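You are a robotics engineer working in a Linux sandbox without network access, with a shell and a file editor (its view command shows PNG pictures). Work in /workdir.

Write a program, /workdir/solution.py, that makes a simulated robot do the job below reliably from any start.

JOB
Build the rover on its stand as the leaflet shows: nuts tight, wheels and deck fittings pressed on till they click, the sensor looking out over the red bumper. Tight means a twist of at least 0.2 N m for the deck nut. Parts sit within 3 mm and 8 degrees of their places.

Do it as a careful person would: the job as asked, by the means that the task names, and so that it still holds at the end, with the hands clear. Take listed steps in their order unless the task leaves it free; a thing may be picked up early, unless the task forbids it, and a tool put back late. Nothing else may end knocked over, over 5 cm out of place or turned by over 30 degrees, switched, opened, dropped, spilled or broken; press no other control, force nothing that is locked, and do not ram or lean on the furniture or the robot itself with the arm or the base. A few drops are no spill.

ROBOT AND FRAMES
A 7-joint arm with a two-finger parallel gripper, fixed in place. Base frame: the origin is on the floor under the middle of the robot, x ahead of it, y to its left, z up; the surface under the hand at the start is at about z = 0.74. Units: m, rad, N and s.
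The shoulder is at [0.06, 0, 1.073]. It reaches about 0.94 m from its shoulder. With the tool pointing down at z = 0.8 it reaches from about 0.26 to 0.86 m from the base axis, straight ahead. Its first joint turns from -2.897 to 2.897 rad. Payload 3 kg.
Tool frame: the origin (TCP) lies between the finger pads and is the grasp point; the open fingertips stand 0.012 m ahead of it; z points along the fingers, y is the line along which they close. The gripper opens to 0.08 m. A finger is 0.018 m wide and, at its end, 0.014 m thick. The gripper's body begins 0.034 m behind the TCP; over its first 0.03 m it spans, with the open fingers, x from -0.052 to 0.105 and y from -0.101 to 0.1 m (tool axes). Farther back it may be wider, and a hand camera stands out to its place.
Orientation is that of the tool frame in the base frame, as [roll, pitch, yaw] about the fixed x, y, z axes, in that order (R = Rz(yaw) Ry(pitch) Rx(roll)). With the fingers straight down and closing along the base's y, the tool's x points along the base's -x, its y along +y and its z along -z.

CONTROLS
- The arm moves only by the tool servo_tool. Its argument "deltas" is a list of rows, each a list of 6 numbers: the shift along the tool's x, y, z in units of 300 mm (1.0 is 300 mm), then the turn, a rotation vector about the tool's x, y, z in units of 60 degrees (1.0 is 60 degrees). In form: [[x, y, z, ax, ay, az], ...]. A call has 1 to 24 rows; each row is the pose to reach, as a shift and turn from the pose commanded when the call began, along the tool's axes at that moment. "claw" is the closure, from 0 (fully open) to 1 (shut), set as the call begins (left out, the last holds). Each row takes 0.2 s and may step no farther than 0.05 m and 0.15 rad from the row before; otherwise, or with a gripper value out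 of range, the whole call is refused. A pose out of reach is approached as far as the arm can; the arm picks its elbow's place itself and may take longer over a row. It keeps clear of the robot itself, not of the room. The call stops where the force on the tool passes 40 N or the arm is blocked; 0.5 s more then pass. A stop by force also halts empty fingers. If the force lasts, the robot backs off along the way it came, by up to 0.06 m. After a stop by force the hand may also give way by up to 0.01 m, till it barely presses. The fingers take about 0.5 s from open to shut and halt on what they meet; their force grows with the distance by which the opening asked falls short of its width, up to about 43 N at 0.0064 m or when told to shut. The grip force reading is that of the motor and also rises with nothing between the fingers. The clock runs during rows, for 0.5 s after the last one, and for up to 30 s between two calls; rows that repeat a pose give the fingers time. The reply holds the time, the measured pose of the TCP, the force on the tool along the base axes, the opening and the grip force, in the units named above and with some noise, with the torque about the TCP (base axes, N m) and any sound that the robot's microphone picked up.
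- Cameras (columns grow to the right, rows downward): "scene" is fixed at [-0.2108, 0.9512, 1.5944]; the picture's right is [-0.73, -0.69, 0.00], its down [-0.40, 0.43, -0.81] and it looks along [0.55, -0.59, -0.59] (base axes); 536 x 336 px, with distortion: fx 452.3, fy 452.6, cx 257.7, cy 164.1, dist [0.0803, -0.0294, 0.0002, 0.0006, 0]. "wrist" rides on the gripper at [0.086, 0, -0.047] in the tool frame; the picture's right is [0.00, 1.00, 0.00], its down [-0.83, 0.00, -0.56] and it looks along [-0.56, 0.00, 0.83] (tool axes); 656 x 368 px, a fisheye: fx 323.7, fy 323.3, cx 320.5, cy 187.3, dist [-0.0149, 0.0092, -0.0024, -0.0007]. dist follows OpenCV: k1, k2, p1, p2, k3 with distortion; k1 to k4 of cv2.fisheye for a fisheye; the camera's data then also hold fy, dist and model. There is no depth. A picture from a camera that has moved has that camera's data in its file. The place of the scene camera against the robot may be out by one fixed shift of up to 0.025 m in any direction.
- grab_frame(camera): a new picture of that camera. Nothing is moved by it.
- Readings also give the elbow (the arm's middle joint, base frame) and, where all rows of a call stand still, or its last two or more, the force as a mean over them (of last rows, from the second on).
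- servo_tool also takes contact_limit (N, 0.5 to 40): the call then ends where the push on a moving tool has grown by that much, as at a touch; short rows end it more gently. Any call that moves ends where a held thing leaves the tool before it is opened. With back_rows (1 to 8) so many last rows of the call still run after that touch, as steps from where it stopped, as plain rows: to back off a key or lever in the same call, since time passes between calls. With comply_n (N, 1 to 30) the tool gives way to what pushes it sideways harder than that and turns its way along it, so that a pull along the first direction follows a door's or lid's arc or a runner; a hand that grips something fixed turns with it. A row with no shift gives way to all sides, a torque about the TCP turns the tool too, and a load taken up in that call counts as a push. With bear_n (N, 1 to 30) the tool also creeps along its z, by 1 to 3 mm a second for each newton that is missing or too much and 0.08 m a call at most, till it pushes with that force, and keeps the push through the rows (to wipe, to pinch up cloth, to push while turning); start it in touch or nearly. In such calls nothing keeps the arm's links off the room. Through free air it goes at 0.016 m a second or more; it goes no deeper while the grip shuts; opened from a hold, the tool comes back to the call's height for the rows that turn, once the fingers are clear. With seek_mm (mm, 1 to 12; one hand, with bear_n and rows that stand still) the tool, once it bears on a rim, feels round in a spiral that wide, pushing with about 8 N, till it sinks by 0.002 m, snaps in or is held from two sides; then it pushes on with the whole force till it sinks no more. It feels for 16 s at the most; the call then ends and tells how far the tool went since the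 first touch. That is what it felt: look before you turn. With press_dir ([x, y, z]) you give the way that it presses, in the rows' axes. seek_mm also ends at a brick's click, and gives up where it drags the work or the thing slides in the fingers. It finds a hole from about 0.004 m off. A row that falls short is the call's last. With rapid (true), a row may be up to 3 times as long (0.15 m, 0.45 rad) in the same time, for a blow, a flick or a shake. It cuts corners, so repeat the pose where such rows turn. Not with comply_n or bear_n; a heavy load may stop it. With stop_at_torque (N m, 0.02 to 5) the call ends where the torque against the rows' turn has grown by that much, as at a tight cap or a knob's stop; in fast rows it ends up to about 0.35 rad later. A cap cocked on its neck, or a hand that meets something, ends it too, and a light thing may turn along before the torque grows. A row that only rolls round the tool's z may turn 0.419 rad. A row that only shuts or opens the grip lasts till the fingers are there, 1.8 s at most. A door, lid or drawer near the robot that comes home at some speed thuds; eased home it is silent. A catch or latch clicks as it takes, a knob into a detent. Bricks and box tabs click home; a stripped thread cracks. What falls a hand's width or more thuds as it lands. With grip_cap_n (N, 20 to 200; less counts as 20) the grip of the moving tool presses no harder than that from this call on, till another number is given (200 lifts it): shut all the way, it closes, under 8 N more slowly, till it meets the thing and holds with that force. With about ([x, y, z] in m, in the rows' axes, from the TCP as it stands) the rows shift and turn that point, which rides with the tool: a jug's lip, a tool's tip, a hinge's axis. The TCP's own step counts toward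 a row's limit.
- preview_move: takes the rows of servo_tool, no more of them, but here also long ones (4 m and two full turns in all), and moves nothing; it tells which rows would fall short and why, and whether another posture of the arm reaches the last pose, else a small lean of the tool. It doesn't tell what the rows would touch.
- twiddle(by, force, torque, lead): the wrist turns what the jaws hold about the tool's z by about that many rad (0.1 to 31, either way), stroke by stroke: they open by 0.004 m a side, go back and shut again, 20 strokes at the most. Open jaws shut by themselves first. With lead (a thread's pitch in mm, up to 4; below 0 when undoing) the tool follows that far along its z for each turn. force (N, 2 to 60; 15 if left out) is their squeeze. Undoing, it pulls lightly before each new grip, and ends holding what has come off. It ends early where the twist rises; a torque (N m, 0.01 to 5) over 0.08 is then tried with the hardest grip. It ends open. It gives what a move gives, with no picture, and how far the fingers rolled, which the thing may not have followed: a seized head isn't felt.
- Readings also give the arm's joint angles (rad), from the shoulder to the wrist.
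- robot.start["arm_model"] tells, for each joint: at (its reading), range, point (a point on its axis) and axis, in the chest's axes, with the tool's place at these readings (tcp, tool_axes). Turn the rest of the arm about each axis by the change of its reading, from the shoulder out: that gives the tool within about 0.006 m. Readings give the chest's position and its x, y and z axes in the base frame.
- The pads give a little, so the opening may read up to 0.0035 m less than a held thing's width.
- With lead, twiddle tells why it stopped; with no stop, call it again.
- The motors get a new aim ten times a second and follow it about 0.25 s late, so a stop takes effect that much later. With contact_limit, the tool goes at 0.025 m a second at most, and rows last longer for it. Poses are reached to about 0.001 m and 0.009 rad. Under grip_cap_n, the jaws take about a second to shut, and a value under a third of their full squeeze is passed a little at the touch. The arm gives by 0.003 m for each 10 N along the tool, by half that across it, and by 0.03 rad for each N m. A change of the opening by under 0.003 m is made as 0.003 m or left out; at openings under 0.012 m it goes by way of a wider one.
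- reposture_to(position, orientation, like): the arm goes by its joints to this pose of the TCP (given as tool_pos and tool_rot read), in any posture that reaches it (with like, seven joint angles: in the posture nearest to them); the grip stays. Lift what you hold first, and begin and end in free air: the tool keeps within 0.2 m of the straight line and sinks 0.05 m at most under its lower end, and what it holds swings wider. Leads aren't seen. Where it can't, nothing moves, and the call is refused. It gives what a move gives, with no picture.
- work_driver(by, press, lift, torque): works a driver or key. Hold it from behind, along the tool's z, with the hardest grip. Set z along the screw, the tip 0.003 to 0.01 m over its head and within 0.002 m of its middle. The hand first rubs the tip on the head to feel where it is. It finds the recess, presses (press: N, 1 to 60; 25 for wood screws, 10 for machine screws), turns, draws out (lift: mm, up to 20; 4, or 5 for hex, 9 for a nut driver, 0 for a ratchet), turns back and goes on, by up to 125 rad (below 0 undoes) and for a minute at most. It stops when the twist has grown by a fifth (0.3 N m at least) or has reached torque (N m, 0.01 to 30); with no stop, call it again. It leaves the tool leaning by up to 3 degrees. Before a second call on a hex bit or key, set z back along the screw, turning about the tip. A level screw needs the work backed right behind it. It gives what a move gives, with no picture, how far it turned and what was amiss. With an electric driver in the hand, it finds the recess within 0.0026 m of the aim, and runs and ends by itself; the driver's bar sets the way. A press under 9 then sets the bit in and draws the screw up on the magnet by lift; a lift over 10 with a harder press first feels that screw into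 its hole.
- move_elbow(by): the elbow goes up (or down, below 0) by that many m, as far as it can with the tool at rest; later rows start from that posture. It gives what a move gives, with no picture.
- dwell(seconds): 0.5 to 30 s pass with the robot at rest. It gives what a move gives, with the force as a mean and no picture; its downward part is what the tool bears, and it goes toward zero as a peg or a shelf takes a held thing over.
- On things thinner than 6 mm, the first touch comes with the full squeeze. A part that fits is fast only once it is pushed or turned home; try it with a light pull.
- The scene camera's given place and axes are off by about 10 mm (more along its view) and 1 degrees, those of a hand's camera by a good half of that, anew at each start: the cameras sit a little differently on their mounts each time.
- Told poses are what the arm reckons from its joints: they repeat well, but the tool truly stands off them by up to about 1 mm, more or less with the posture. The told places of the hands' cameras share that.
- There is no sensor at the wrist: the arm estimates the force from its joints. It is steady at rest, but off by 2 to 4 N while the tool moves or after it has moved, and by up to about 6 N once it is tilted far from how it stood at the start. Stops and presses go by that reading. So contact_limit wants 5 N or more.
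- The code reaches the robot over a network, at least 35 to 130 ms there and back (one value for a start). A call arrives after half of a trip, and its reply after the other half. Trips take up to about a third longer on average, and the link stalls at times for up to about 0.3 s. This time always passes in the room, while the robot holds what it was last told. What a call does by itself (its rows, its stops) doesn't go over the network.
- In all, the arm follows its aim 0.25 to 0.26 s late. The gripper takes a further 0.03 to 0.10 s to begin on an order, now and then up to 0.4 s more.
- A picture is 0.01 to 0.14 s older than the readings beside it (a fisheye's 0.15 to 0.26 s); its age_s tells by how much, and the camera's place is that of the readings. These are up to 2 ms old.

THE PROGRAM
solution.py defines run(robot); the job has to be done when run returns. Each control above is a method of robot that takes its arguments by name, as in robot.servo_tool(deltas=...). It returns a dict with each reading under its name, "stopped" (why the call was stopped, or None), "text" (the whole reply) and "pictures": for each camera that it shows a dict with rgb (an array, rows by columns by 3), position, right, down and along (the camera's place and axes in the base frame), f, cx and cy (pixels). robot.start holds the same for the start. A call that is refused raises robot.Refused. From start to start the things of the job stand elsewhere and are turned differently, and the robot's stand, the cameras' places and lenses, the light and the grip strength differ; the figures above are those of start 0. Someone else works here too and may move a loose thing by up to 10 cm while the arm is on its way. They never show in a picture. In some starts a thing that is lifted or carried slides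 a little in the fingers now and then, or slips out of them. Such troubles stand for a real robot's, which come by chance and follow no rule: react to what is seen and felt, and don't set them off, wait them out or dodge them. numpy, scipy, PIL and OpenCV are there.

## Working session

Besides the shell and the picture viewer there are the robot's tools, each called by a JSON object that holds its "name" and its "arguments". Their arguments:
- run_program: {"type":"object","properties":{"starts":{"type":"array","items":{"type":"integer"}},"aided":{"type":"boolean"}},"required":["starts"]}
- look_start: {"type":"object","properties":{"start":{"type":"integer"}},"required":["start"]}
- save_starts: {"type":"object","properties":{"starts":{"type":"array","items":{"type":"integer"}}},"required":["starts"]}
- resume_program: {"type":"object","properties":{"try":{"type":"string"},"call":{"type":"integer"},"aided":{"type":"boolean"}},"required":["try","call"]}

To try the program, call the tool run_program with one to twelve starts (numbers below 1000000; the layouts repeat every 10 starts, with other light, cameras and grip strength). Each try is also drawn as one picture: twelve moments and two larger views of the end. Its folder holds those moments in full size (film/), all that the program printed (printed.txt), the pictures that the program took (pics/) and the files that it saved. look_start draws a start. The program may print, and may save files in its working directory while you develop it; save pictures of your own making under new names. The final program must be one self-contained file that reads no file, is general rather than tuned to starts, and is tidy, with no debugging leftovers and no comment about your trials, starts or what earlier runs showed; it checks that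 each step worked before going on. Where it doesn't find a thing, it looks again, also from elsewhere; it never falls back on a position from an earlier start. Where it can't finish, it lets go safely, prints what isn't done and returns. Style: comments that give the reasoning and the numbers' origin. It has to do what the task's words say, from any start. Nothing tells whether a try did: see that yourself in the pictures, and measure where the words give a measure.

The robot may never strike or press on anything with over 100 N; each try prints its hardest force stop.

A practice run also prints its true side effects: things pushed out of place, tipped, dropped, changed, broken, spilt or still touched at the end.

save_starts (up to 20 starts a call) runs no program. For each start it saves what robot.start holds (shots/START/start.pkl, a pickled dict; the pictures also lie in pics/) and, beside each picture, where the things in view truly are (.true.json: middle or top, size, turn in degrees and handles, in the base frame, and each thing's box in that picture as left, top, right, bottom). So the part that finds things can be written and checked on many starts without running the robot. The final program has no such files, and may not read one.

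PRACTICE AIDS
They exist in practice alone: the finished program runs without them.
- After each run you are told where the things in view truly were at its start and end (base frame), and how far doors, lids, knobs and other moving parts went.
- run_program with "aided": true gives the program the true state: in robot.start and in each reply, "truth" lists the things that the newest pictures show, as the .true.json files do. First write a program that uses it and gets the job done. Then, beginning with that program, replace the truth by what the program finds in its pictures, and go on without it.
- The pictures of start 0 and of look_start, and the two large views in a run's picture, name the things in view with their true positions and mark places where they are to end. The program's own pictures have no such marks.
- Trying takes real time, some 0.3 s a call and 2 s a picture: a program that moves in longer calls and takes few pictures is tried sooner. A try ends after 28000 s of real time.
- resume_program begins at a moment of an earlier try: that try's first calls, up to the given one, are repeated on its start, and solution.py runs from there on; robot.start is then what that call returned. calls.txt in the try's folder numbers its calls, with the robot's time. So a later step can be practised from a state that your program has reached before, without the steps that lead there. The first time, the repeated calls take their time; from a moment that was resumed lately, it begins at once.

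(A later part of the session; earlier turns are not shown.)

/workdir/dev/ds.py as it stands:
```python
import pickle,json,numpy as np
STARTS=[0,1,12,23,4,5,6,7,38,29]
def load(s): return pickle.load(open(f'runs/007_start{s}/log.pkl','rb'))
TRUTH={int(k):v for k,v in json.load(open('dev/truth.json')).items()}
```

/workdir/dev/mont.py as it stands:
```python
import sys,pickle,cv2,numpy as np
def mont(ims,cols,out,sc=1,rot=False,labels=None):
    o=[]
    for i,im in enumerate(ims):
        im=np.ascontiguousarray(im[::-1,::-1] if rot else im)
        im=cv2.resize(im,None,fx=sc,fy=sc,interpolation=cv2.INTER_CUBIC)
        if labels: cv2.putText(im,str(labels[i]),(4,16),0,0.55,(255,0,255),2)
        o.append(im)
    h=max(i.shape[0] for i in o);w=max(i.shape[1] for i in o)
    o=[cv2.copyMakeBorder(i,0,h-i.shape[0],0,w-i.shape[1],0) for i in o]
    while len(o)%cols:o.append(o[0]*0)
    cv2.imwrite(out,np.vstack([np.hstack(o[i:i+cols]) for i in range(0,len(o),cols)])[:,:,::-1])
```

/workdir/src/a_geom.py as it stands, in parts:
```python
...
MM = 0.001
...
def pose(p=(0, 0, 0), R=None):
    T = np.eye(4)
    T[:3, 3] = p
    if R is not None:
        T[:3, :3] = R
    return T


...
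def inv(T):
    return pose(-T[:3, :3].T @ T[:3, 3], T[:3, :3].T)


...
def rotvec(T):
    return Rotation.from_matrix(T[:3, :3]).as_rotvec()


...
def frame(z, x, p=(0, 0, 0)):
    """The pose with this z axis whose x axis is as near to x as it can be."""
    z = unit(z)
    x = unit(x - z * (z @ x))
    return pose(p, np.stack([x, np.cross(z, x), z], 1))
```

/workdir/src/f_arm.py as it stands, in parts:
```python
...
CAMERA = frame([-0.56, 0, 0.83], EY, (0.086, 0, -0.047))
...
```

View /workdir/v/a.png

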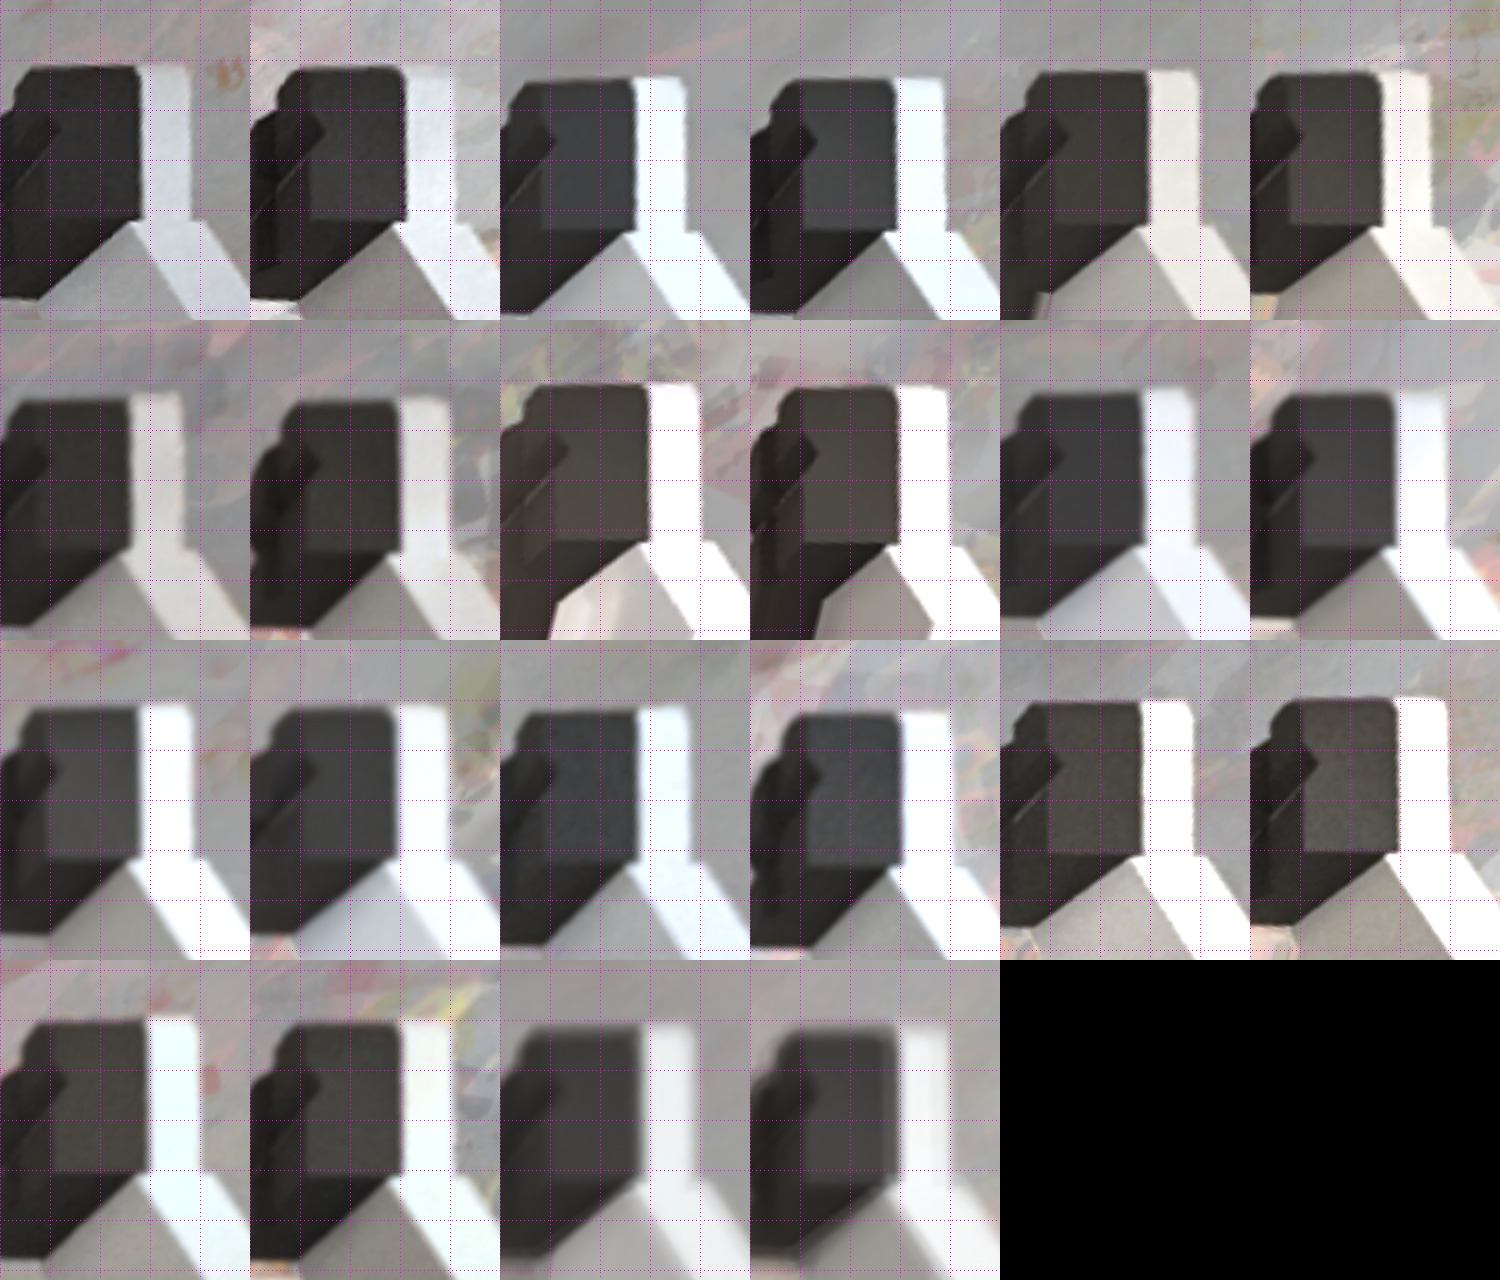

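```bash
cd /workdir; export OMP_NUM_THREADS=1; cat > dev/t23.py <<'E'
exec(open('dev/lib.py').read())
for r in ('015_start100','015_start107'):
    out=[]
    for f in sorted(glob.glob(f'runs/{r}/p*.pkl'))[:60]:
        P=pickle.load(open(f,'rb')); d=P['data']['wrist']; rd=P['state']['reading']
        tool=pose(rd['tool_pos'],Rotation.from_euler('xyz',rd['tool_rot']).as_matrix())
        D=inv(tool)@frame(d['along'],d['right'],d['position'])
        out.append(np.r_[D[:3,3]/MM,rotvec(inv(CAMERA)@D)/MM])
    out=np.array(out); print(r); print(out[:14]); print(out.mean(0),out.std(0))
print({k:v for k,v in d.items() if k!='rgb'})
for s in range(6):
    S=pickle.load(open(f'shots/{s}/start.pkl','rb')); d=S['pictures']['wrist']
    tool=pose(S['tool_pos'],Rotation.from_euler('xyz',S['tool_rot']).as_matrix())
    D=inv(tool)@frame(d['along'],d['right'],d['position']);print(np.r_[D[:3,3]/MM,rotvec(inv(CAMERA)@D)/MM],d['f'],d['cx'],d['cy'])
E
python3 dev/t23.py; cat runs/015_start100/pics/*0*wrist.json 2>/dev/null | head -5; ls runs/015_start100/pics | head -5
```

```text
015_start100
[[ 86.745  -0.087 -47.064  -6.605   2.125   2.051]
 [ 86.82   -0.102 -47.356  -6.039   2.297   1.69 ]
 [ 86.677  -0.685 -47.124  -6.159   1.694   3.198]
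 [ 86.397  -0.723 -47.71   -3.204   3.682   2.708]
 [ 85.878  -0.535 -47.823  -3.286   1.859   0.607]
 [ 86.798   1.066 -47.504  -9.815  -3.614   4.071]
 [ 86.709  -0.286 -48.307  -4.591   2.898   0.089]
 [ 86.842  -0.976 -47.667  -3.773   2.995   1.542]
 [ 85.472  -0.98  -47.888  -1.9     0.15   -1.793]
 [ 85.458  -0.839 -48.019  -0.232   1.464  -1.054]
 [ 86.439  -0.442 -47.559  -5.535  -0.495   2.55 ]
 [ 86.482   0.38  -47.944  -6.437   1.154   5.302]
 [ 86.354   0.679 -48.138  -5.371  -1.59    1.004]
 [ 86.261   0.621 -47.308  -7.829   1.01    1.247]]
[ 86.252  -0.077 -47.753  -4.935   0.56    1.559] [0.565 0.712 0.367 2.245 2.159 2.308]
015_start107
[[ 85.778   1.164 -47.435  -5.201  -1.964   4.312]
 [ 85.735   1.166 -47.588  -4.49    2.066   0.885]
 [ 85.335   0.421 -47.804  -6.072   0.405   2.353]
 [ 85.984   0.653 -47.815  -5.493  -0.007  -0.527]
 [ 85.763  -0.335 -46.952  -4.189  -1.011   0.242]
 [ 85.291  -0.025 -47.239  -5.219  -2.773   1.987]
 [ 84.989  -0.278 -47.696  -3.318  -0.447  -1.184]
 [ 85.809   0.451 -47.806  -4.033   2.466  -2.724]
 [ 85.234   0.866 -47.628  -5.266   0.05   -1.326]
 [ 86.578  -0.38  -47.24   -3.485   2.63   -0.952]
 [ 85.327   0.437 -47.915  -4.65   -1.536   3.922]
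 [ 85.708   0.79  -47.83   -5.622  -2.916  -0.46 ]
 [ 84.829   1.054 -48.425  -3.252  -0.821  -0.251]
 [ 85.55    0.143 -47.888  -5.42   -0.166   1.979]]
[ 85.491   0.245 -47.656  -4.283  -0.596   0.663] [0.437 0.546 0.302 1.005 1.717 2.019]
{'position': array([0.65 , 0.426, 0.861]), 'right': array([-0.722, -0.692,  0.001]), 'down': array([-0.574,  0.599,  0.559]), 'along': array([-0.387,  0.403, -0.829]), 'f': 323.7, 'cx': 320.5, 'cy': 187.3, 'fy': 323.3, 'dist': array([-0.015,  0.009, -0.002, -0.001]), 'model': 'fisheye', 'age_s': 0.203}
[ 85.2     0.521 -47.9    -3.143   2.02   -1.98 ] 323.7 320.5 187.3
[ 85.9     0.879 -47.899  -3.502   0.576  -0.33 ] 323.7 320.5 187.3
[ 86.4     0.109 -47.6    -5.582   0.196   1.766] 323.7 320.5 187.3
[ 85.9    -0.475 -47.901  -4.303   0.815  -0.815] 323.7 320.5 187.3
[ 86.6    -0.455 -47.8    -5.      0.766  -0.079] 323.7 320.5 187.3
[ 85.601  -1.278 -47.899  -1.698  -1.141   0.843] 323.7 320.5 187.3
{"position": [0.302, 0.1324, 1.1591], "right": [-0.0014, 1.0, 0.0037], "down": [0.8269, -0.0009, 0.5624], "along": [0.5624, 0.0039, -0.8269], "f": 323.7, "cx": 320.5, "cy": 187.3, "fy": 323.3, "dist": [-0.0149, 0.0092, -0.0024, -0.0007], "model": "fisheye", "age_s": 0.231}{"position": [0.3432, 0.1419, 1.1563], "right": [-0.3808, 0.9247, 0.0041], "down": [0.8925, 0.3663, 0.263], "along": [0.2417, 0.1038, -0.9648], "f": 323.7, "cx": 320.5, "cy": 187.3, "fy": 323.3, "dist": [-0.0149, 0.0092, -0.0024, -0.0007], "model": "fisheye", "age_s": 0.245}{"position": [0.3859, 0.2768, 1.1562], "right": [-0.5819, 0.8132, 0.0012], "down": [0.7836, 0.5603, 0.2683], "along": [0.2175, 0.157, -0.9633], "f": 323.7, "cx": 320.5, "cy": 187.3, "fy": 323.3, "dist": [-0.0149, 0.0092, -0.0024, -0.0007], "model": "fisheye", "age_s": 0.239}{"position": [0.4041, 0.4573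, 1.1565], "right": [-0.7482, 0.6634, 0.0039], "down": [0.641, 0.7215, 0.2616], "along": [0.1707, 0.1983, -0.9652], "f": 323.7, "cx": 320.5, "cy": 187.3, "fy": 323.3, "dist": [-0.0149, 0.0092, -0.0024, -0.0007], "model": "fisheye", "age_s": 0.237}{"position": [0.3659, 0.0169, 1.1566], "right": [-0.0471, 0.9989, 0.0009], "down": [0.9638, 0.0452, 0.2626], "along": [0.2623, 0.0132, -0.9649], "f": 323.7, "cx": 320.5, "cy": 187.3, "fy": 323.3, "dist": [-0.0149, 0.0092, -0.0024, -0.0007], "model": "fisheye", "age_s": 0.245}{"position": [0.3709, -0.1403, 1.1557], "right": [0.3512, 0.9363, 0.0054], "down": [0.9032, -0.3403, 0.2617], "along": [0.2469, -0.0871, -0.9652], "f": 323.7, "cx": 320.5, "cy": 187.3, "fy": 323.3, "dist": [-0.0149, 0.0092, -0.0024, -0.0007], "model": "fisheye", "age_s": 0.236}{"position": [0.4593, 0.1109, 1.0081], "right": [-0.9864, -0.1644, -0.0035], "down": [-0.1554, 0.9252, 0.3461], "along": [-0.0536, 0.3419, -0.9382], "f": 323.7, "cx": 320.5, "cy": 187.3, "fy": 323.3, "dist": [-0.0149, 0.0092, -0.0024, -0.0007], "model": "fisheye", "age_s": 0.249}{"position": [0.3774, 0.082, 0.9826], "right": [-0.8204, 0.5718, 0.0017], "down": [0.4658, 0.6666, 0.582], "along": [0.3315, 0.4783, -0.8132], "f": 323.7, "cx": 320.5, "cy": 187.3, "fy": 323.3, "dist": [-0.0149, 0.0092, -0.0024, -0.0007], "model": "fisheye", "age_s": 0.238}{"position": [0.3923, 0.1814, 1.0144], "right": [0.0055, 1.0, 0.0039], "down": [0.9663, -0.0062, 0.2573], "along": [0.2574, 0.0023, -0.9663], "f": 323.7, "cx": 320.5, "cy": 187.3, "fy": 323.3, "dist": [-0.0149, 0.0092, -0.0024, -0.0007], "model": "fisheye", "age_s": 0.237}{"position": [0.3782, 0.2793, 0.9834], "right": [0.8204, 0.5719, -0.0003], "down": [0.4687, -0.6721, 0.5732], "along": [0.3276, -0.4704, -0.8194], "f": 323.7, "cx": 320.5, "cy":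 187.3, "fy": 323.3, "dist": [-0.0149, 0.0092, -0.0024, -0.0007], "model": "fisheye", "age_s": 0.253}{"position": [0.458, 0.2521, 1.0077], "right": [0.9849, -0.1733, 0.0004], "down": [-0.1628, -0.9245, 0.3445], "along": [-0.0593, -0.3394, -0.9387], "f": 323.7, "cx": 320.5, "cy": 187.3, "fy": 323.3, "dist": [-0.0149, 0.0092, -0.0024, -0.0007], "model": "fisheye", "age_s": 0.241}{"position": [0.5026, -0.0885, 0.9222], "right": [0.1761, 0.9844, 0.0054], "down": [0.9488, -0.1712, 0.2658], "along": [0.2626, -0.0416, -0.964], "f": 323.7, "cx": 320.5, "cy": 187.3, "fy": 323.3, "dist": [-0.0149, 0.0092, -0.0024, -0.0007], "model": "fisheye", "age_s": 0.223}{"position": [0.3833, -0.0134, 0.8478], "right": [-0.9949, 0.1007, 0.0044], "down": [0.069, 0.6488, 0.7578], "along": [0.0735, 0.7542, -0.6524], "f": 323.7, "cx": 320.5, "cy": 187.3, "fy": 323.3, "dist": [-0.0149, 0.0092, -0.0024, -0.0007], "model": "fisheye", "age_s": 0.254}{"position": [0.3942, 0.3595, 0.815], "right": [-1.0, 0.0066, 0.0013], "down": [0.0053, 0.657, 0.7538], "along": [0.0042, 0.7538, -0.657], "f": 323.7, "cx": 320.5, "cy": 187.3, "fy": 323.3, "dist": [-0.0149, 0.0092, -0.0024, -0.0007], "model": "fisheye", "age_s": 0.246}{"position": [0.5525, 0.2292, 0.8803], "right": [-0.9596, 0.2812, 0.0079], "down": [0.2588, 0.8712, 0.4172], "along": [0.1104, 0.4024, -0.9088], "f": 323.7, "cx": 320.5, "cy": 187.3, "fy": 323.3, "dist": [-0.0149, 0.0092, -0.0024, -0.0007], "model": "fisheye", "age_s": 0.24}{"position": [0.6561, 0.2494, 0.8478], "right": [-0.8676, -0.4973, -0.006], "down": [-0.4561, 0.7907, 0.4084], "along": [-0.1984, 0.3571, -0.9128], "f": 323.7, "cx": 320.5, "cy": 187.3, "fy": 323.3, "dist": [-0.0149, 0.0092, -0.0024, -0.0007], "model": "fisheye", "age_s": 0.252}{"position": [0.5445, 0.2713, 0.8737], "right":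 [-0.4998, 0.8661, 0.0073], "down": [0.7184, 0.4098, 0.562], "along": [0.4838, 0.2861, -0.8271], "f": 323.7, "cx": 320.5, "cy": 187.3, "fy": 323.3, "dist": [-0.0149, 0.0092, -0.0024, -0.0007], "model": "fisheye", "age_s": 0.245}{"position": [0.3688, 0.1794, 0.8949], "right": [-0.0024, 1.0, 0.0052], "down": [0.8279, -0.0009, 0.561], "along": [0.561, 0.0057, -0.8278], "f": 323.7, "cx": 320.5, "cy": 187.3, "fy": 323.3, "dist": [-0.0149, 0.0092, -0.0024, -0.0007], "model": "fisheye", "age_s": 0.224}{"position": [0.3685, 0.1799, 0.9279], "right": [0.0028, 1.0, 0.0031], "down": [0.8274, -0.0041, 0.5617], "along": [0.5616, 0.001, -0.8274], "f": 323.7, "cx": 320.5, "cy": 187.3, "fy": 323.3, "dist": [-0.0149, 0.0092, -0.0024, -0.0007], "model": "fisheye", "age_s": 0.225}{"position": [0.2244, 0.2923, 0.8752], "right": [-0.318, 0.948, -0.0005], "down": [0.7815, 0.2625, 0.5659], "along": [0.5366, 0.1796, -0.8245], "f": 323.7, "cx": 320.5, "cy": 187.3, "fy": 323.3, "dist": [-0.0149, 0.0092, -0.0024, -0.0007], "model": "fisheye", "age_s": 0.243}{"position": [0.5811, 0.2208, 0.8967], "right": [0.0043, -1.0, -0.0043], "down": [-0.8273, -0.006, 0.5617], "along": [-0.5617, 0.0011, -0.8273], "f": 323.7, "cx": 320.5, "cy": 187.3, "fy": 323.3, "dist": [-0.0149, 0.0092, -0.0024, -0.0007], "model": "fisheye", "age_s": 0.229}{"position": [0.5837, 0.2211, 0.9285], "right": [0.0185, -0.9998, -0.005], "down": [-0.8203, -0.0181, 0.5718], "along": [-0.5717, -0.0065, -0.8204], "f": 323.7, "cx": 320.5, "cy": 187.3, "fy": 323.3, "dist": [-0.0149, 0.0092, -0.0024, -0.0007], "model": "fisheye", "age_s": 0.228}{"position": [0.535, -0.1408, 0.9944], "right": [0.9174, 0.3982, 0.0026], "down": [0.3736, -0.8628, 0.3407], "along": [0.1379, -0.3116, -0.9402], "f": 323.7, "cx": 320.5, "cy": 187.3, "fy": 323.3, "dist":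 [-0.0149, 0.0092, -0.0024, -0.0007], "model": "fisheye", "age_s": 0.236}{"position": [0.4588, -0.1574, 0.9886], "right": [0.3266, 0.9452, 0.0028], "down": [0.8569, -0.2973, 0.421], "along": [0.3988, -0.1351, -0.9071], "f": 323.7, "cx": 320.5, "cy": 187.3, "fy": 323.3, "dist": [-0.0149, 0.0092, -0.0024, -0.0007], "model": "fisheye", "age_s": 0.247}{"position": [0.4772, -0.2616, 0.9871], "right": [-0.6554, 0.7553, 0.0003], "down": [0.6822, 0.5918, 0.4294], "along": [0.3241, 0.2817, -0.9031], "f": 323.7, "cx": 320.5, "cy": 187.3, "fy": 323.3, "dist": [-0.0149, 0.0092, -0.0024, -0.0007], "model": "fisheye", "age_s": 0.254}{"position": [0.5375, -0.0881, 0.9879], "right": [0.9819, 0.1894, 0.0016], "down": [0.1708, -0.8892, 0.4245], "along": [0.0818, -0.4166, -0.9054], "f": 323.7, "cx": 320.5, "cy": 187.3, "fy": 323.3, "dist": [-0.0149, 0.0092, -0.0024, -0.0007], "model": "fisheye", "age_s": 0.249}{"position": [0.3551, 0.4922, 0.9961], "right": [-0.9635, -0.268, -0.0004], "down": [-0.2511, 0.902, 0.3512], "along": [-0.0938, 0.3384, -0.9363], "f": 323.7, "cx": 320.5, "cy": 187.3, "fy": 323.3, "dist": [-0.0149, 0.0092, -0.0024, -0.0007], "model": "fisheye", "age_s": 0.234}{"position": [0.5922, 0.4193, 0.9622], "right": [-0.9998, 0.0186, 0.0029], "down": [0.0168, 0.8145, 0.58], "along": [0.0084, 0.58, -0.8146], "f": 323.7, "cx": 320.5, "cy": 187.3, "fy": 323.3, "dist": [-0.0149, 0.0092, -0.0024, -0.0007], "model": "fisheye", "age_s": 0.23}{"position": [0.3351, 0.2914, 0.995], "right": [-0.9976, -0.0702, -0.0046], "down": [-0.0675, 0.9373, 0.3419], "along": [-0.0197, 0.3414, -0.9397], "f": 323.7, "cx": 320.5, "cy": 187.3, "fy": 323.3, "dist": [-0.0149, 0.0092, -0.0024, -0.0007], "model": "fisheye", "age_s": 0.232}{"position": [0.57, 0.2853, 0.9931], "right": [-0.9764, 0.2158, 0.0081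], "down": [0.2051, 0.9146, 0.3488], "along": [0.0679, 0.3422, -0.9372], "f": 323.7, "cx": 320.5, "cy": 187.3, "fy": 323.3, "dist": [-0.0149, 0.0092, -0.0024, -0.0007], "model": "fisheye", "age_s": 0.238}{"position": [0.2978, 0.0947, 0.9947], "right": [-0.9633, 0.2686, -0.0017], "down": [0.2512, 0.9032, 0.3479], "along": [0.0949, 0.3346, -0.9375], "f": 323.7, "cx": 320.5, "cy": 187.3, "fy": 323.3, "dist": [-0.0149, 0.0092, -0.0024, -0.0007], "model": "fisheye", "age_s": 0.248}{"position": [0.4469, 0.4114, 0.875], "right": [0.998, 0.0643, 0.0015], "down": [0.0524, -0.826, 0.5612], "along": [0.0373, -0.5599, -0.8278], "f": 323.7, "cx": 320.5, "cy": 187.3, "fy": 323.3, "dist": [-0.0149, 0.0092, -0.0024, -0.0007], "model": "fisheye", "age_s": 0.238}{"position": [0.5404, 0.094, 0.9941], "right": [-0.8809, 0.4734, 0.0045], "down": [0.4451, 0.8247, 0.3488], "along": [0.1614, 0.3093, -0.9372], "f": 323.7, "cx": 320.5, "cy": 187.3, "fy": 323.3, "dist": [-0.0149, 0.0092, -0.0024, -0.0007], "model": "fisheye", "age_s": 0.237}{"position": [0.2232, -0.1018, 1.0882], "right": [-0.6736, 0.739, -0.0039], "down": [0.6912, 0.6319, 0.3508], "along": [0.2617, 0.2336, -0.9364], "f": 323.7, "cx": 320.5, "cy": 187.3, "fy": 323.3, "dist": [-0.0149, 0.0092, -0.0024, -0.0007], "model": "fisheye", "age_s": 0.235}{"position": [0.5092, -0.0877, 0.9937], "right": [-0.6707, 0.7417, 0.0017], "down": [0.6968, 0.6293, 0.3442], "along": [0.2542, 0.2321, -0.9389], "f": 323.7, "cx": 320.5, "cy": 187.3, "fy": 323.3, "dist": [-0.0149, 0.0092, -0.0024, -0.0007], "model": "fisheye", "age_s": 0.242}{"position": [0.2223, -0.2353, 0.9945], "right": [-0.1843, 0.9829, 0.0039], "down": [0.9226, 0.1716, 0.3454], "along": [0.3388, 0.0672, -0.9385], "f": 323.7, "cx": 320.5, "cy": 187.3, "fy": 323.3, "dist": [-0.0149, 0.0092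, -0.0024, -0.0007], "model": "fisheye", "age_s": 0.248}{"position": [0.4877, -0.2616, 0.9949], "right": [-0.3972, 0.9177, 0.0072], "down": [0.8621, 0.3704, 0.3459], "along": [0.3147, 0.1436, -0.9382], "f": 323.7, "cx": 320.5, "cy": 187.3, "fy": 323.3, "dist": [-0.0149, 0.0092, -0.0024, -0.0007], "model": "fisheye", "age_s": 0.238}{"position": [0.2445, 0.5576, 0.9932], "right": [-0.2632, 0.9648, 0.0047], "down": [0.9044, 0.2451, 0.3492], "along": [0.3357, 0.0962, -0.9371], "f": 323.7, "cx": 320.5, "cy": 187.3, "fy": 323.3, "dist": [-0.0149, 0.0092, -0.0024, -0.0007], "model": "fisheye", "age_s": 0.25}{"position": [0.4407, 0.5773, 0.9625], "right": [0.021, 0.9998, 0.0003], "down": [0.8197, -0.0174, 0.5725], "along": [0.5724, -0.0118, -0.8199], "f": 323.7, "cx": 320.5, "cy": 187.3, "fy": 323.3, "dist": [-0.0149, 0.0092, -0.0024, -0.0007], "model": "fisheye", "age_s": 0.242}{"position": [0.2366, 0.3753, 0.9935], "right": [-0.0751, 0.9972, 0.0012], "down": [0.9331, 0.0699, 0.3528], "along": [0.3516, 0.0276, -0.9357], "f": 323.7, "cx": 320.5, "cy": 187.3, "fy": 323.3, "dist": [-0.0149, 0.0092, -0.0024, -0.0007], "model": "fisheye", "age_s": 0.241}{"position": [0.4987, 0.3947, 0.9943], "right": [0.215, 0.9766, 0.0067], "down": [0.916, -0.2041, 0.3456], "along": [0.3389, -0.0683, -0.9383], "f": 323.7, "cx": 320.5, "cy": 187.3, "fy": 323.3, "dist": [-0.0149, 0.0092, -0.0024, -0.0007], "model": "fisheye", "age_s": 0.253}{"position": [0.234, 0.2086, 0.9961], "right": [0.2719, 0.9623, 0.0044], "down": [0.9035, -0.2568, 0.343], "along": [0.3312, -0.0892, -0.9394], "f": 323.7, "cx": 320.5, "cy": 187.3, "fy": 323.3, "dist": [-0.0149, 0.0092, -0.0024, -0.0007], "model": "fisheye", "age_s": 0.227}{"position": [0.5021, 0.22, 0.9945], "right": [0.4664, 0.8846, 0.0009], "down": [0.8285, -0.4372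, 0.35], "along": [0.31, -0.1624, -0.9368], "f": 323.7, "cx": 320.5, "cy": 187.3, "fy": 323.3, "dist": [-0.0149, 0.0092, -0.0024, -0.0007], "model": "fisheye", "age_s": 0.253}{"position": [0.2329, 0.0773, 1.0903], "right": [0.7463, 0.6656, 0.0], "down": [0.6262, -0.7021, 0.3391], "along": [0.2258, -0.2531, -0.9408], "f": 323.7, "cx": 320.5, "cy": 187.3, "fy": 323.3, "dist": [-0.0149, 0.0092, -0.0024, -0.0007], "model": "fisheye", "age_s": 0.246}{"position": [0.5155, 0.0444, 0.9947], "right": [0.7337, 0.6795, -0.0027], "down": [0.639, -0.6886, 0.3429], "along": [0.2312, -0.2532, -0.9394], "f": 323.7, "cx": 320.5, "cy": 187.3, "fy": 323.3, "dist": [-0.0149, 0.0092, -0.0024, -0.0007], "model": "fisheye", "age_s": 0.226}{"position": [0.2948, -0.126, 0.9934], "right": [0.9841, 0.177, 0.0066], "down": [0.1644, -0.9262, 0.3394], "along": [0.0662, -0.333, -0.9406], "f": 323.7, "cx": 320.5, "cy": 187.3, "fy": 323.3, "dist": [-0.0149, 0.0092, -0.0024, -0.0007], "model": < truncated 8534 characters > "model": "fisheye", "age_s": 0.234}{"position": [0.2261, 0.2742, 0.9877], "right": [-0.7698, 0.6382, 0.0016], "down": [0.5769, 0.6948, 0.4295], "along": [0.273, 0.3316, -0.9031], "f": 323.7, "cx": 320.5, "cy": 187.3, "fy": 323.3, "dist": [-0.0149, 0.0092, -0.0024, -0.0007], "model": "fisheye", "age_s": 0.227}{"position": [0.3316, 0.2575, 0.9873], "right": [-0.935, -0.3548, 0.0037], "down": [-0.3191, 0.8454, 0.4282], "along": [-0.1551, 0.3992, -0.9036], "f": 323.7, "cx": 320.5, "cy": 187.3, "fy": 323.3, "dist": [-0.0149, 0.0092, -0.0024, -0.0007], "model": "fisheye", "age_s": 0.23}{"position": [0.1894, 0.3732, 0.9881], "right": [0.171, 0.9853, 0.005], "down": [0.8908, -0.1567, 0.4265], "along": [0.421, -0.0685, -0.9045], "f": 323.7, "cx": 320.5, "cy": 187.3, "fy": 323.3, "dist": [-0.0149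, 0.0092, -0.0024, -0.0007], "model": "fisheye", "age_s": 0.238}{"position": [0.3581, 0.4942, 0.995], "right": [-0.9654, -0.2608, -0.0027], "down": [-0.2454, 0.9049, 0.3478], "along": [-0.0884, 0.3365, -0.9376], "f": 323.7, "cx": 320.5, "cy": 187.3, "fy": 323.3, "dist": [-0.0149, 0.0092, -0.0024, -0.0007], "model": "fisheye", "age_s": 0.23}{"position": [0.5926, 0.421, 0.9624], "right": [-0.9999, 0.0152, -0.0002], "down": [0.0123, 0.8157, 0.5783], "along": [0.0089, 0.5782, -0.8158], "f": 323.7, "cx": 320.5, "cy": 187.3, "fy": 323.3, "dist": [-0.0149, 0.0092, -0.0024, -0.0007], "model": "fisheye", "age_s": 0.235}{"position": [0.2244, -0.1025, 1.0879], "right": [-0.67, 0.7423, 0.0007], "down": [0.6958, 0.6277, 0.3491], "along": [0.2588, 0.2344, -0.9371], "f": 323.7, "cx": 320.5, "cy": 187.3, "fy": 323.3, "dist": [-0.0149, 0.0092, -0.0024, -0.0007], "model": "fisheye", "age_s": 0.248}{"position": [0.3759, -0.1363, 0.8657], "right": [-0.3474, 0.9378, -0.001], "down": [0.7722, 0.2867, 0.567], "along": [0.5319, 0.1962, -0.8238], "f": 323.7, "cx": 320.5, "cy": 187.3, "fy": 323.3, "dist": [-0.0149, 0.0092, -0.0024, -0.0007], "model": "fisheye", "age_s": 0.242}{"position": [0.5699, -0.0623, 0.7767], "right": [-0.0084, -1.0, 0.0001], "down": [-0.3583, 0.0032, 0.9335], "along": [-0.9335, 0.0079, -0.3584], "f": 323.7, "cx": 320.5, "cy": 187.3, "fy": 323.3, "dist": [-0.0149, 0.0092, -0.0024, -0.0007], "model": "fisheye", "age_s": 0.237}{"position": [0.5694, 0.286, 0.9941], "right": [-0.9767, 0.2145, 0.0042], "down": [0.2024, 0.915, 0.349], "along": [0.0711, 0.3417, -0.9372], "f": 323.7, "cx": 320.5, "cy": 187.3, "fy": 323.3, "dist": [-0.0149, 0.0092, -0.0024, -0.0007], "model": "fisheye", "age_s": 0.228}{"position": [0.2987, 0.0935, 0.9947], "right": [-0.9635, 0.2678, -0.0011], "down":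 [0.2504, 0.9021, 0.3515], "along": [0.0951, 0.3384, -0.9362], "f": 323.7, "cx": 320.5, "cy": 187.3, "fy": 323.3, "dist": [-0.0149, 0.0092, -0.0024, -0.0007], "model": "fisheye", "age_s": 0.225}{"position": [0.5411, 0.0953, 0.9946], "right": [-0.88, 0.475, 0.0022], "down": [0.4463, 0.8251, 0.3465], "along": [0.1628, 0.3059, -0.9381], "f": 323.7, "cx": 320.5, "cy": 187.3, "fy": 323.3, "dist": [-0.0149, 0.0092, -0.0024, -0.0007], "model": "fisheye", "age_s": 0.227}{"position": [0.2246, -0.1016, 1.0892], "right": [-0.6705, 0.7418, -0.0027], "down": [0.6964, 0.6307, 0.3425], "along": [0.2558, 0.2278, -0.9395], "f": 323.7, "cx": 320.5, "cy": 187.3, "fy": 323.3, "dist": [-0.0149, 0.0092, -0.0024, -0.0007], "model": "fisheye", "age_s": 0.225}{"position": [0.5096, -0.0867, 0.9949], "right": [-0.6763, 0.7367, 0.0025], "down": [0.6904, 0.6326, 0.3509], "along": [0.257, 0.239, -0.9364], "f": 323.7, "cx": 320.5, "cy": 187.3, "fy": 323.3, "dist": [-0.0149, 0.0092, -0.0024, -0.0007], "model": "fisheye", "age_s": 0.247}{"position": [0.222, -0.2344, 0.9959], "right": [-0.1839, 0.983, 0.0034], "down": [0.9238, 0.1717, 0.3421], "along": [0.3356, 0.0659, -0.9397], "f": 323.7, "cx": 320.5, "cy": 187.3, "fy": 323.3, "dist": [-0.0149, 0.0092, -0.0024, -0.0007], "model": "fisheye", "age_s": 0.233}{"position": [0.237, 0.3746, 0.9926], "right": [-0.0749, 0.9972, 0.0034], "down": [0.9333, 0.0689, 0.3524], "along": [0.3512, 0.0296, -0.9358], "f": 323.7, "cx": 320.5, "cy": 187.3, "fy": 323.3, "dist": [-0.0149, 0.0092, -0.0024, -0.0007], "model": "fisheye", "age_s": 0.249}{"position": [0.5147, 0.0442, 0.9948], "right": [0.7326, 0.6808, 0.0042], "down": [0.6381, -0.6887, 0.3445], "along": [0.2374, -0.2496, -0.9388], "f": 323.7, "cx": 320.5, "cy": 187.3, "fy": 323.3, "dist": [-0.0149, 0.0092, -0.0024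, -0.0007], "model": "fisheye", "age_s": 0.229}{"position": [0.5102, -0.087, 0.9954], "right": [-0.6775, 0.7355, 0.0036], "down": [0.6908, 0.6345, 0.3468], "along": [0.2528, 0.2375, -0.9379], "f": 323.7, "cx": 320.5, "cy": 187.3, "fy": 323.3, "dist": [-0.0149, 0.0092, -0.0024, -0.0007], "model": "fisheye", "age_s": 0.243}{"position": [0.5923, 0.4207, 0.9626], "right": [-0.9999, 0.0178, 0.0], "down": [0.0145, 0.8153, 0.5789], "along": [0.0102, 0.5788, -0.8154], "f": 323.7, "cx": 320.5, "cy": 187.3, "fy": 323.3, "dist": [-0.0149, 0.0092, -0.0024, -0.0007], "model": "fisheye", "age_s": 0.246}{"position": [0.2234, -0.1015, 1.0887], "right": [-0.6673, 0.7448, 0.0038], "down": [0.6992, 0.6247, 0.3477], "along": [0.2566, 0.2347, -0.9377], "f": 323.7, "cx": 320.5, "cy": 187.3, "fy": 323.3, "dist": [-0.0149, 0.0092, -0.0024, -0.0007], "model": "fisheye", "age_s": 0.244}{"position": [0.51, -0.0869, 0.9954], "right": [-0.6784, 0.7348, 0.0045], "down": [0.6912, 0.6361, 0.343], "along": [0.2491, 0.2358, -0.9393], "f": 323.7, "cx": 320.5, "cy": 187.3, "fy": 323.3, "dist": [-0.0149, 0.0092, -0.0024, -0.0007], "model": "fisheye", "age_s": 0.24}{"position": [0.2206, -0.2336, 0.9941], "right": [-0.1757, 0.9845, 0.0017], "down": [0.9221, 0.1639, 0.3505], "along": [0.3447, 0.0631, -0.9365], "f": 323.7, "cx": 320.5, "cy": 187.3, "fy": 323.3, "dist": [-0.0149, 0.0092, -0.0024, -0.0007], "model": "fisheye", "age_s": 0.234}{"position": [0.4877, -0.2624, 0.9943], "right": [-0.3954, 0.9185, 0.0067], "down": [0.8626, 0.3688, 0.3461], "along": [0.3154, 0.1427, -0.9382], "f": 323.7, "cx": 320.5, "cy": 187.3, "fy": 323.3, "dist": [-0.0149, 0.0092, -0.0024, -0.0007], "model": "fisheye", "age_s": 0.236}{"position": [0.2464, 0.5586, 0.9931], "right": [-0.2614, 0.9653, -0.0017], "down": [0.9048, 0.2456,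 0.3479], "along": [0.3362, 0.0894, -0.9375], "f": 323.7, "cx": 320.5, "cy": 187.3, "fy": 323.3, "dist": [-0.0149, 0.0092, -0.0024, -0.0007], "model": "fisheye", "age_s": 0.234}{"position": [0.5008, 0.2194, 0.9953], "right": [0.468, 0.8837, 0.0055], "down": [0.8274, -0.4404, 0.3483], "along": [0.3103, -0.1584, -0.9374], "f": 323.7, "cx": 320.5, "cy": 187.3, "fy": 323.3, "dist": [-0.0149, 0.0092, -0.0024, -0.0007], "model": "fisheye", "age_s": 0.25}{"position": [0.2434, 0.5574, 0.9947], "right": [-0.2624, 0.965, 0.0029], "down": [0.9046, 0.2449, 0.349], "along": [0.3361, 0.0943, -0.9371], "f": 323.7, "cx": 320.5, "cy": 187.3, "fy": 323.3, "dist": [-0.0149, 0.0092, -0.0024, -0.0007], "model": "fisheye", "age_s": 0.226}{"position": [0.5017, 0.2193, 0.9949], "right": [0.4699, 0.8827, 0.0018], "down": [0.8269, -0.4409, 0.3491], "along": [0.3089, -0.1625, -0.9371], "f": 323.7, "cx": 320.5, "cy": 187.3, "fy": 323.3, "dist": [-0.0149, 0.0092, -0.0024, -0.0007], "model": "fisheye", "age_s": 0.23}{"position": [0.2989, 0.0938, 0.9947], "right": [-0.9645, 0.2638, -0.0012], "down": [0.2471, 0.9055, 0.3448], "along": [0.092, 0.3324, -0.9387], "f": 323.7, "cx": 320.5, "cy": 187.3, "fy": 323.3, "dist": [-0.0149, 0.0092, -0.0024, -0.0007], "model": "fisheye", "age_s": 0.238}{"position": [0.489, -0.2614, 0.994], "right": [-0.4023, 0.9155, 0.0045], "down": [0.8616, 0.3769, 0.34], "along": [0.3095, 0.1407, -0.9404], "f": 323.7, "cx": 320.5, "cy": 187.3, "fy": 323.3, "dist": [-0.0149, 0.0092, -0.0024, -0.0007], "model": "fisheye", "age_s": 0.229}{"position": [0.2466, 0.5588, 0.9954], "right": [-0.2636, 0.9646, 0.0042], "down": [0.9042, 0.2455, 0.3494], "along": [0.336, 0.0959, -0.937], "f": 323.7, "cx": 320.5, "cy": 187.3, "fy": 323.3, "dist": [-0.0149, 0.0092, -0.0024, -0.0007], "model": "fisheye",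 "age_s": 0.252}{"position": [0.4396, 0.5767, 0.9622], "right": [0.0221, 0.9998, 0.0019], "down": [0.8167, -0.0192, 0.5767], "along": [0.5766, -0.0112, -0.817], "f": 323.7, "cx": 320.5, "cy": 187.3, "fy": 323.3, "dist": [-0.0149, 0.0092, -0.0024, -0.0007], "model": "fisheye", "age_s": 0.239}{"position": [0.2373, 0.3753, 0.9941], "right": [-0.0738, 0.9972, 0.0039], "down": [0.9356, 0.0678, 0.3467], "along": [0.3455, 0.0292, -0.938], "f": 323.7, "cx": 320.5, "cy": 187.3, "fy": 323.3, "dist": [-0.0149, 0.0092, -0.0024, -0.0007], "model": "fisheye", "age_s": 0.235}{"position": [0.4988, 0.3958, 0.9942], "right": [0.2168, 0.9762, 0.0024], "down": [0.9166, -0.2043, 0.3438], "along": [0.3361, -0.0723, -0.9391], "f": 323.7, "cx": 320.5, "cy": 187.3, "fy": 323.3, "dist": [-0.0149, 0.0092, -0.0024, -0.0007], "model": "fisheye", "age_s": 0.241}{"position": [0.2985, 0.0932, 0.9939], "right": [-0.9637, 0.2668, -0.0079], "down": [0.2477, 0.9053, 0.345], "along": [0.0992, 0.3306, -0.9385], "f": 323.7, "cx": 320.5, "cy": 187.3, "fy": 323.3, "dist": [-0.0149, 0.0092, -0.0024, -0.0007], "model": "fisheye", "age_s": 0.237}{"position": [0.4875, -0.2609, 0.9946], "right": [-0.3983, 0.9173, -0.0004], "down": [0.8606, 0.3739, 0.3459], "along": [0.3174, 0.1375, -0.9383], "f": 323.7, "cx": 320.5, "cy": 187.3, "fy": 323.3, "dist": [-0.0149, 0.0092, -0.0024, -0.0007], "model": "fisheye", "age_s": 0.254}{"position": [0.2356, 0.3771, 0.9952], "right": [-0.0703, 0.9976, 0.0029], "down": [0.9355, 0.0649, 0.3472], "along": [0.3462, 0.0271, -0.9378], "f": 323.7, "cx": 320.5, "cy": 187.3, "fy": 323.3, "dist": [-0.0149, 0.0092, -0.0024, -0.0007], "model": "fisheye", "age_s": 0.239}{"position": [0.4997, 0.3948, 0.9953], "right": [0.2192, 0.9757, 0.0027], "down": [0.9168, -0.2069, 0.3415], "along": [0.3337,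 -0.0724, -0.9399], "f": 323.7, "cx": 320.5, "cy": 187.3, "fy": 323.3, "dist": [-0.0149, 0.0092, -0.0024, -0.0007], "model": "fisheye", "age_s": 0.251}{"position": [0.2337, 0.2074, 0.9937], "right": [0.265, 0.9642, 0.0003], "down": [0.9033, -0.2484, 0.3496], "along": [0.3372, -0.0924, -0.9369], "f": 323.7, "cx": 320.5, "cy": 187.3, "fy": 323.3, "dist": [-0.0149, 0.0092, -0.0024, -0.0007], "model": "fisheye", "age_s": 0.245}{"position": [0.502, 0.2186, 0.9945], "right": [0.4762, 0.8794, 0.0018], "down": [0.8241, -0.4471, 0.3479], "along": [0.3068, -0.1643, -0.9376], "f": 323.7, "cx": 320.5, "cy": 187.3, "fy": 323.3, "dist": [-0.0149, 0.0092, -0.0024, -0.0007], "model": "fisheye", "age_s": 0.227}{"position": [0.233, 0.0759, 1.0894], "right": [0.7427, 0.6696, 0.0037], "down": [0.6292, -0.6996, 0.3387], "along": [0.2294, -0.2492, -0.9409], "f": 323.7, "cx": 320.5, "cy": 187.3, "fy": 323.3, "dist": [-0.0149, 0.0092, -0.0024, -0.0007], "model": "fisheye", "age_s": 0.225}{"position": [0.5151, 0.0447, 0.995], "right": [0.7353, 0.6777, -0.001], "down": [0.636, -0.6895, 0.3466], "along": [0.2341, -0.2555, -0.9381], "f": 323.7, "cx": 320.5, "cy": 187.3, "fy": 323.3, "dist": [-0.0149, 0.0092, -0.0024, -0.0007], "model": "fisheye", "age_s": 0.254}{"position": [0.3349, 0.2913, 0.9947], "right": [-0.9975, -0.0714, -0.0016], "down": [-0.0674, 0.9342, 0.3504], "along": [-0.0235, 0.3495, -0.9366], "f": 323.7, "cx": 320.5, "cy": 187.3, "fy": 323.3, "dist": [-0.0149, 0.0092, -0.0024, -0.0007], "model": "fisheye", "age_s": 0.231}{"position": [0.5101, -0.0871, 0.9943], "right": [-0.6744, 0.7383, 0.0103], "down": [0.6936, 0.6288, 0.3515], "along": [0.253, 0.2441, -0.9362], "f": 323.7, "cx": 320.5, "cy": 187.3, "fy": 323.3, "dist": [-0.0149, 0.0092, -0.0024, -0.0007], "model": "fisheye", "age_s":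 0.237}{"position": [0.5918, 0.4196, 0.9618], "right": [-0.9999, 0.0173, 0.0012], "down": [0.0148, 0.8169, 0.5765], "along": [0.009, 0.5765, -0.8171], "f": 323.7, "cx": 320.5, "cy": 187.3, "fy": 323.3, "dist": [-0.0149, 0.0092, -0.0024, -0.0007], "model": "fisheye", "age_s": 0.249}{"position": [0.2243, -0.1016, 1.0885], "right": [-0.6733, 0.7393, 0.0006], "down": [0.6939, 0.6316, 0.3457], "along": [0.2552, 0.2333, -0.9383], "f": 323.7, "cx": 320.5, "cy": 187.3, "fy": 323.3, "dist": [-0.0149, 0.0092, -0.0024, -0.0007], "model": "fisheye", "age_s": 0.252}{"position": [0.2476, 0.5595, 0.9931], "right": [-0.26, 0.9656, 0.0038], "down": [0.9033, 0.2418, 0.3546], "along": [0.3414, 0.0956, -0.935], "f": 323.7, "cx": 320.5, "cy": 187.3, "fy": 323.3, "dist": [-0.0149, 0.0092, -0.0024, -0.0007], "model": "fisheye", "age_s": 0.237}{"position": [0.5027, 0.2184, 0.9948], "right": [0.4736, 0.8808, -0.0001], "down": [0.8278, -0.4451, 0.3417], "along": [0.3009, -0.162, -0.9398], "f": 323.7, "cx": 320.5, "cy": 187.3, "fy": 323.3, "dist": [-0.0149, 0.0092, -0.0024, -0.0007], "model": "fisheye", "age_s": 0.238}{"position": [0.2321, 0.0753, 1.0875], "right": [0.74, 0.6725, 0.0078], "down": [0.6303, -0.6975, 0.3411], "along": [0.2349, -0.2475, -0.94], "f": 323.7, "cx": 320.5, "cy": 187.3, "fy": 323.3, "dist": [-0.0149, 0.0092, -0.0024, -0.0007], "model": "fisheye", "age_s": 0.251}{"position": [0.5162, 0.0421, 0.9961], "right": [0.7391, 0.6737, 0.0012], "down": [0.6318, -0.6938, 0.3459], "along": [0.2339, -0.2548, -0.9382], "f": 323.7, "cx": 320.5, "cy": 187.3, "fy": 323.3, "dist": [-0.0149, 0.0092, -0.0024, -0.0007], "model": "fisheye", "age_s": 0.25}{"position": [0.2938, -0.1252, 0.9942], "right": [0.9846, 0.1747, 0.0032], "down": [0.1629, -0.9248, 0.3437], "along": [0.063, -0.3379, -0.9391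], "f": 323.7, "cx": 320.5, "cy": 187.3, "fy": 323.3, "dist": [-0.0149, 0.0092, -0.0024, -0.0007], "model": "fisheye", "age_s": 0.25}{"position": [0.5348, -0.1403, 0.9952], "right": [0.9167, 0.3996, 0.0022], "down": [0.3749, -0.8622, 0.3405], "along": [0.138, -0.3113, -0.9402], "f": 323.7, "cx": 320.5, "cy": 187.3, "fy": 323.3, "dist": [-0.0149, 0.0092, -0.0024, -0.0007], "model": "fisheye", "age_s": 0.225}{"position": [0.5923, 0.4204, 0.9621], "right": [-0.9999, 0.0166, 0.0019], "down": [0.0145, 0.8136, 0.5813], "along": [0.0081, 0.5812, -0.8137], "f": 323.7, "cx": 320.5, "cy": 187.3, "fy": 323.3, "dist": [-0.0149, 0.0092, -0.0024, -0.0007], "model": "fisheye", "age_s": 0.254}{"position": [0.2235, -0.0999, 1.0888], "right": [-0.6689, 0.7434, -0.0013], "down": [0.6974, 0.6279, 0.3456], "along": [0.2578, 0.2302, -0.9384], "f": 323.7, "cx": 320.5, "cy": 187.3, "fy": 323.3, "dist": [-0.0149, 0.0092, -0.0024, -0.0007], "model": "fisheye", "age_s": 0.229}{"position": [0.5017, 0.2199, 0.9953], "right": [0.4648, 0.8854, 0.0043], "down": [0.8303, -0.4376, 0.3451], "along": [0.3074, -0.1569, -0.9385], "f": 323.7, "cx": 320.5, "cy": 187.3, "fy": 323.3, "dist": [-0.0149, 0.0092, -0.0024, -0.0007], "model": "fisheye", "age_s": 0.242}{"position": [0.234, 0.207, 0.9948], "right": [0.2677, 0.9635, 0.0061], "down": [0.9051, -0.2538, 0.3411], "along": [0.3301, -0.0857, -0.94], "f": 323.7, "cx": 320.5, "cy": 187.3, "fy": 323.3, "dist": [-0.0149, 0.0092, -0.0024, -0.0007], "model": "fisheye", "age_s": 0.251}000_scene.json
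000_scene.png
000_wrist.json
000_wrist.png
002_wrist.json
```

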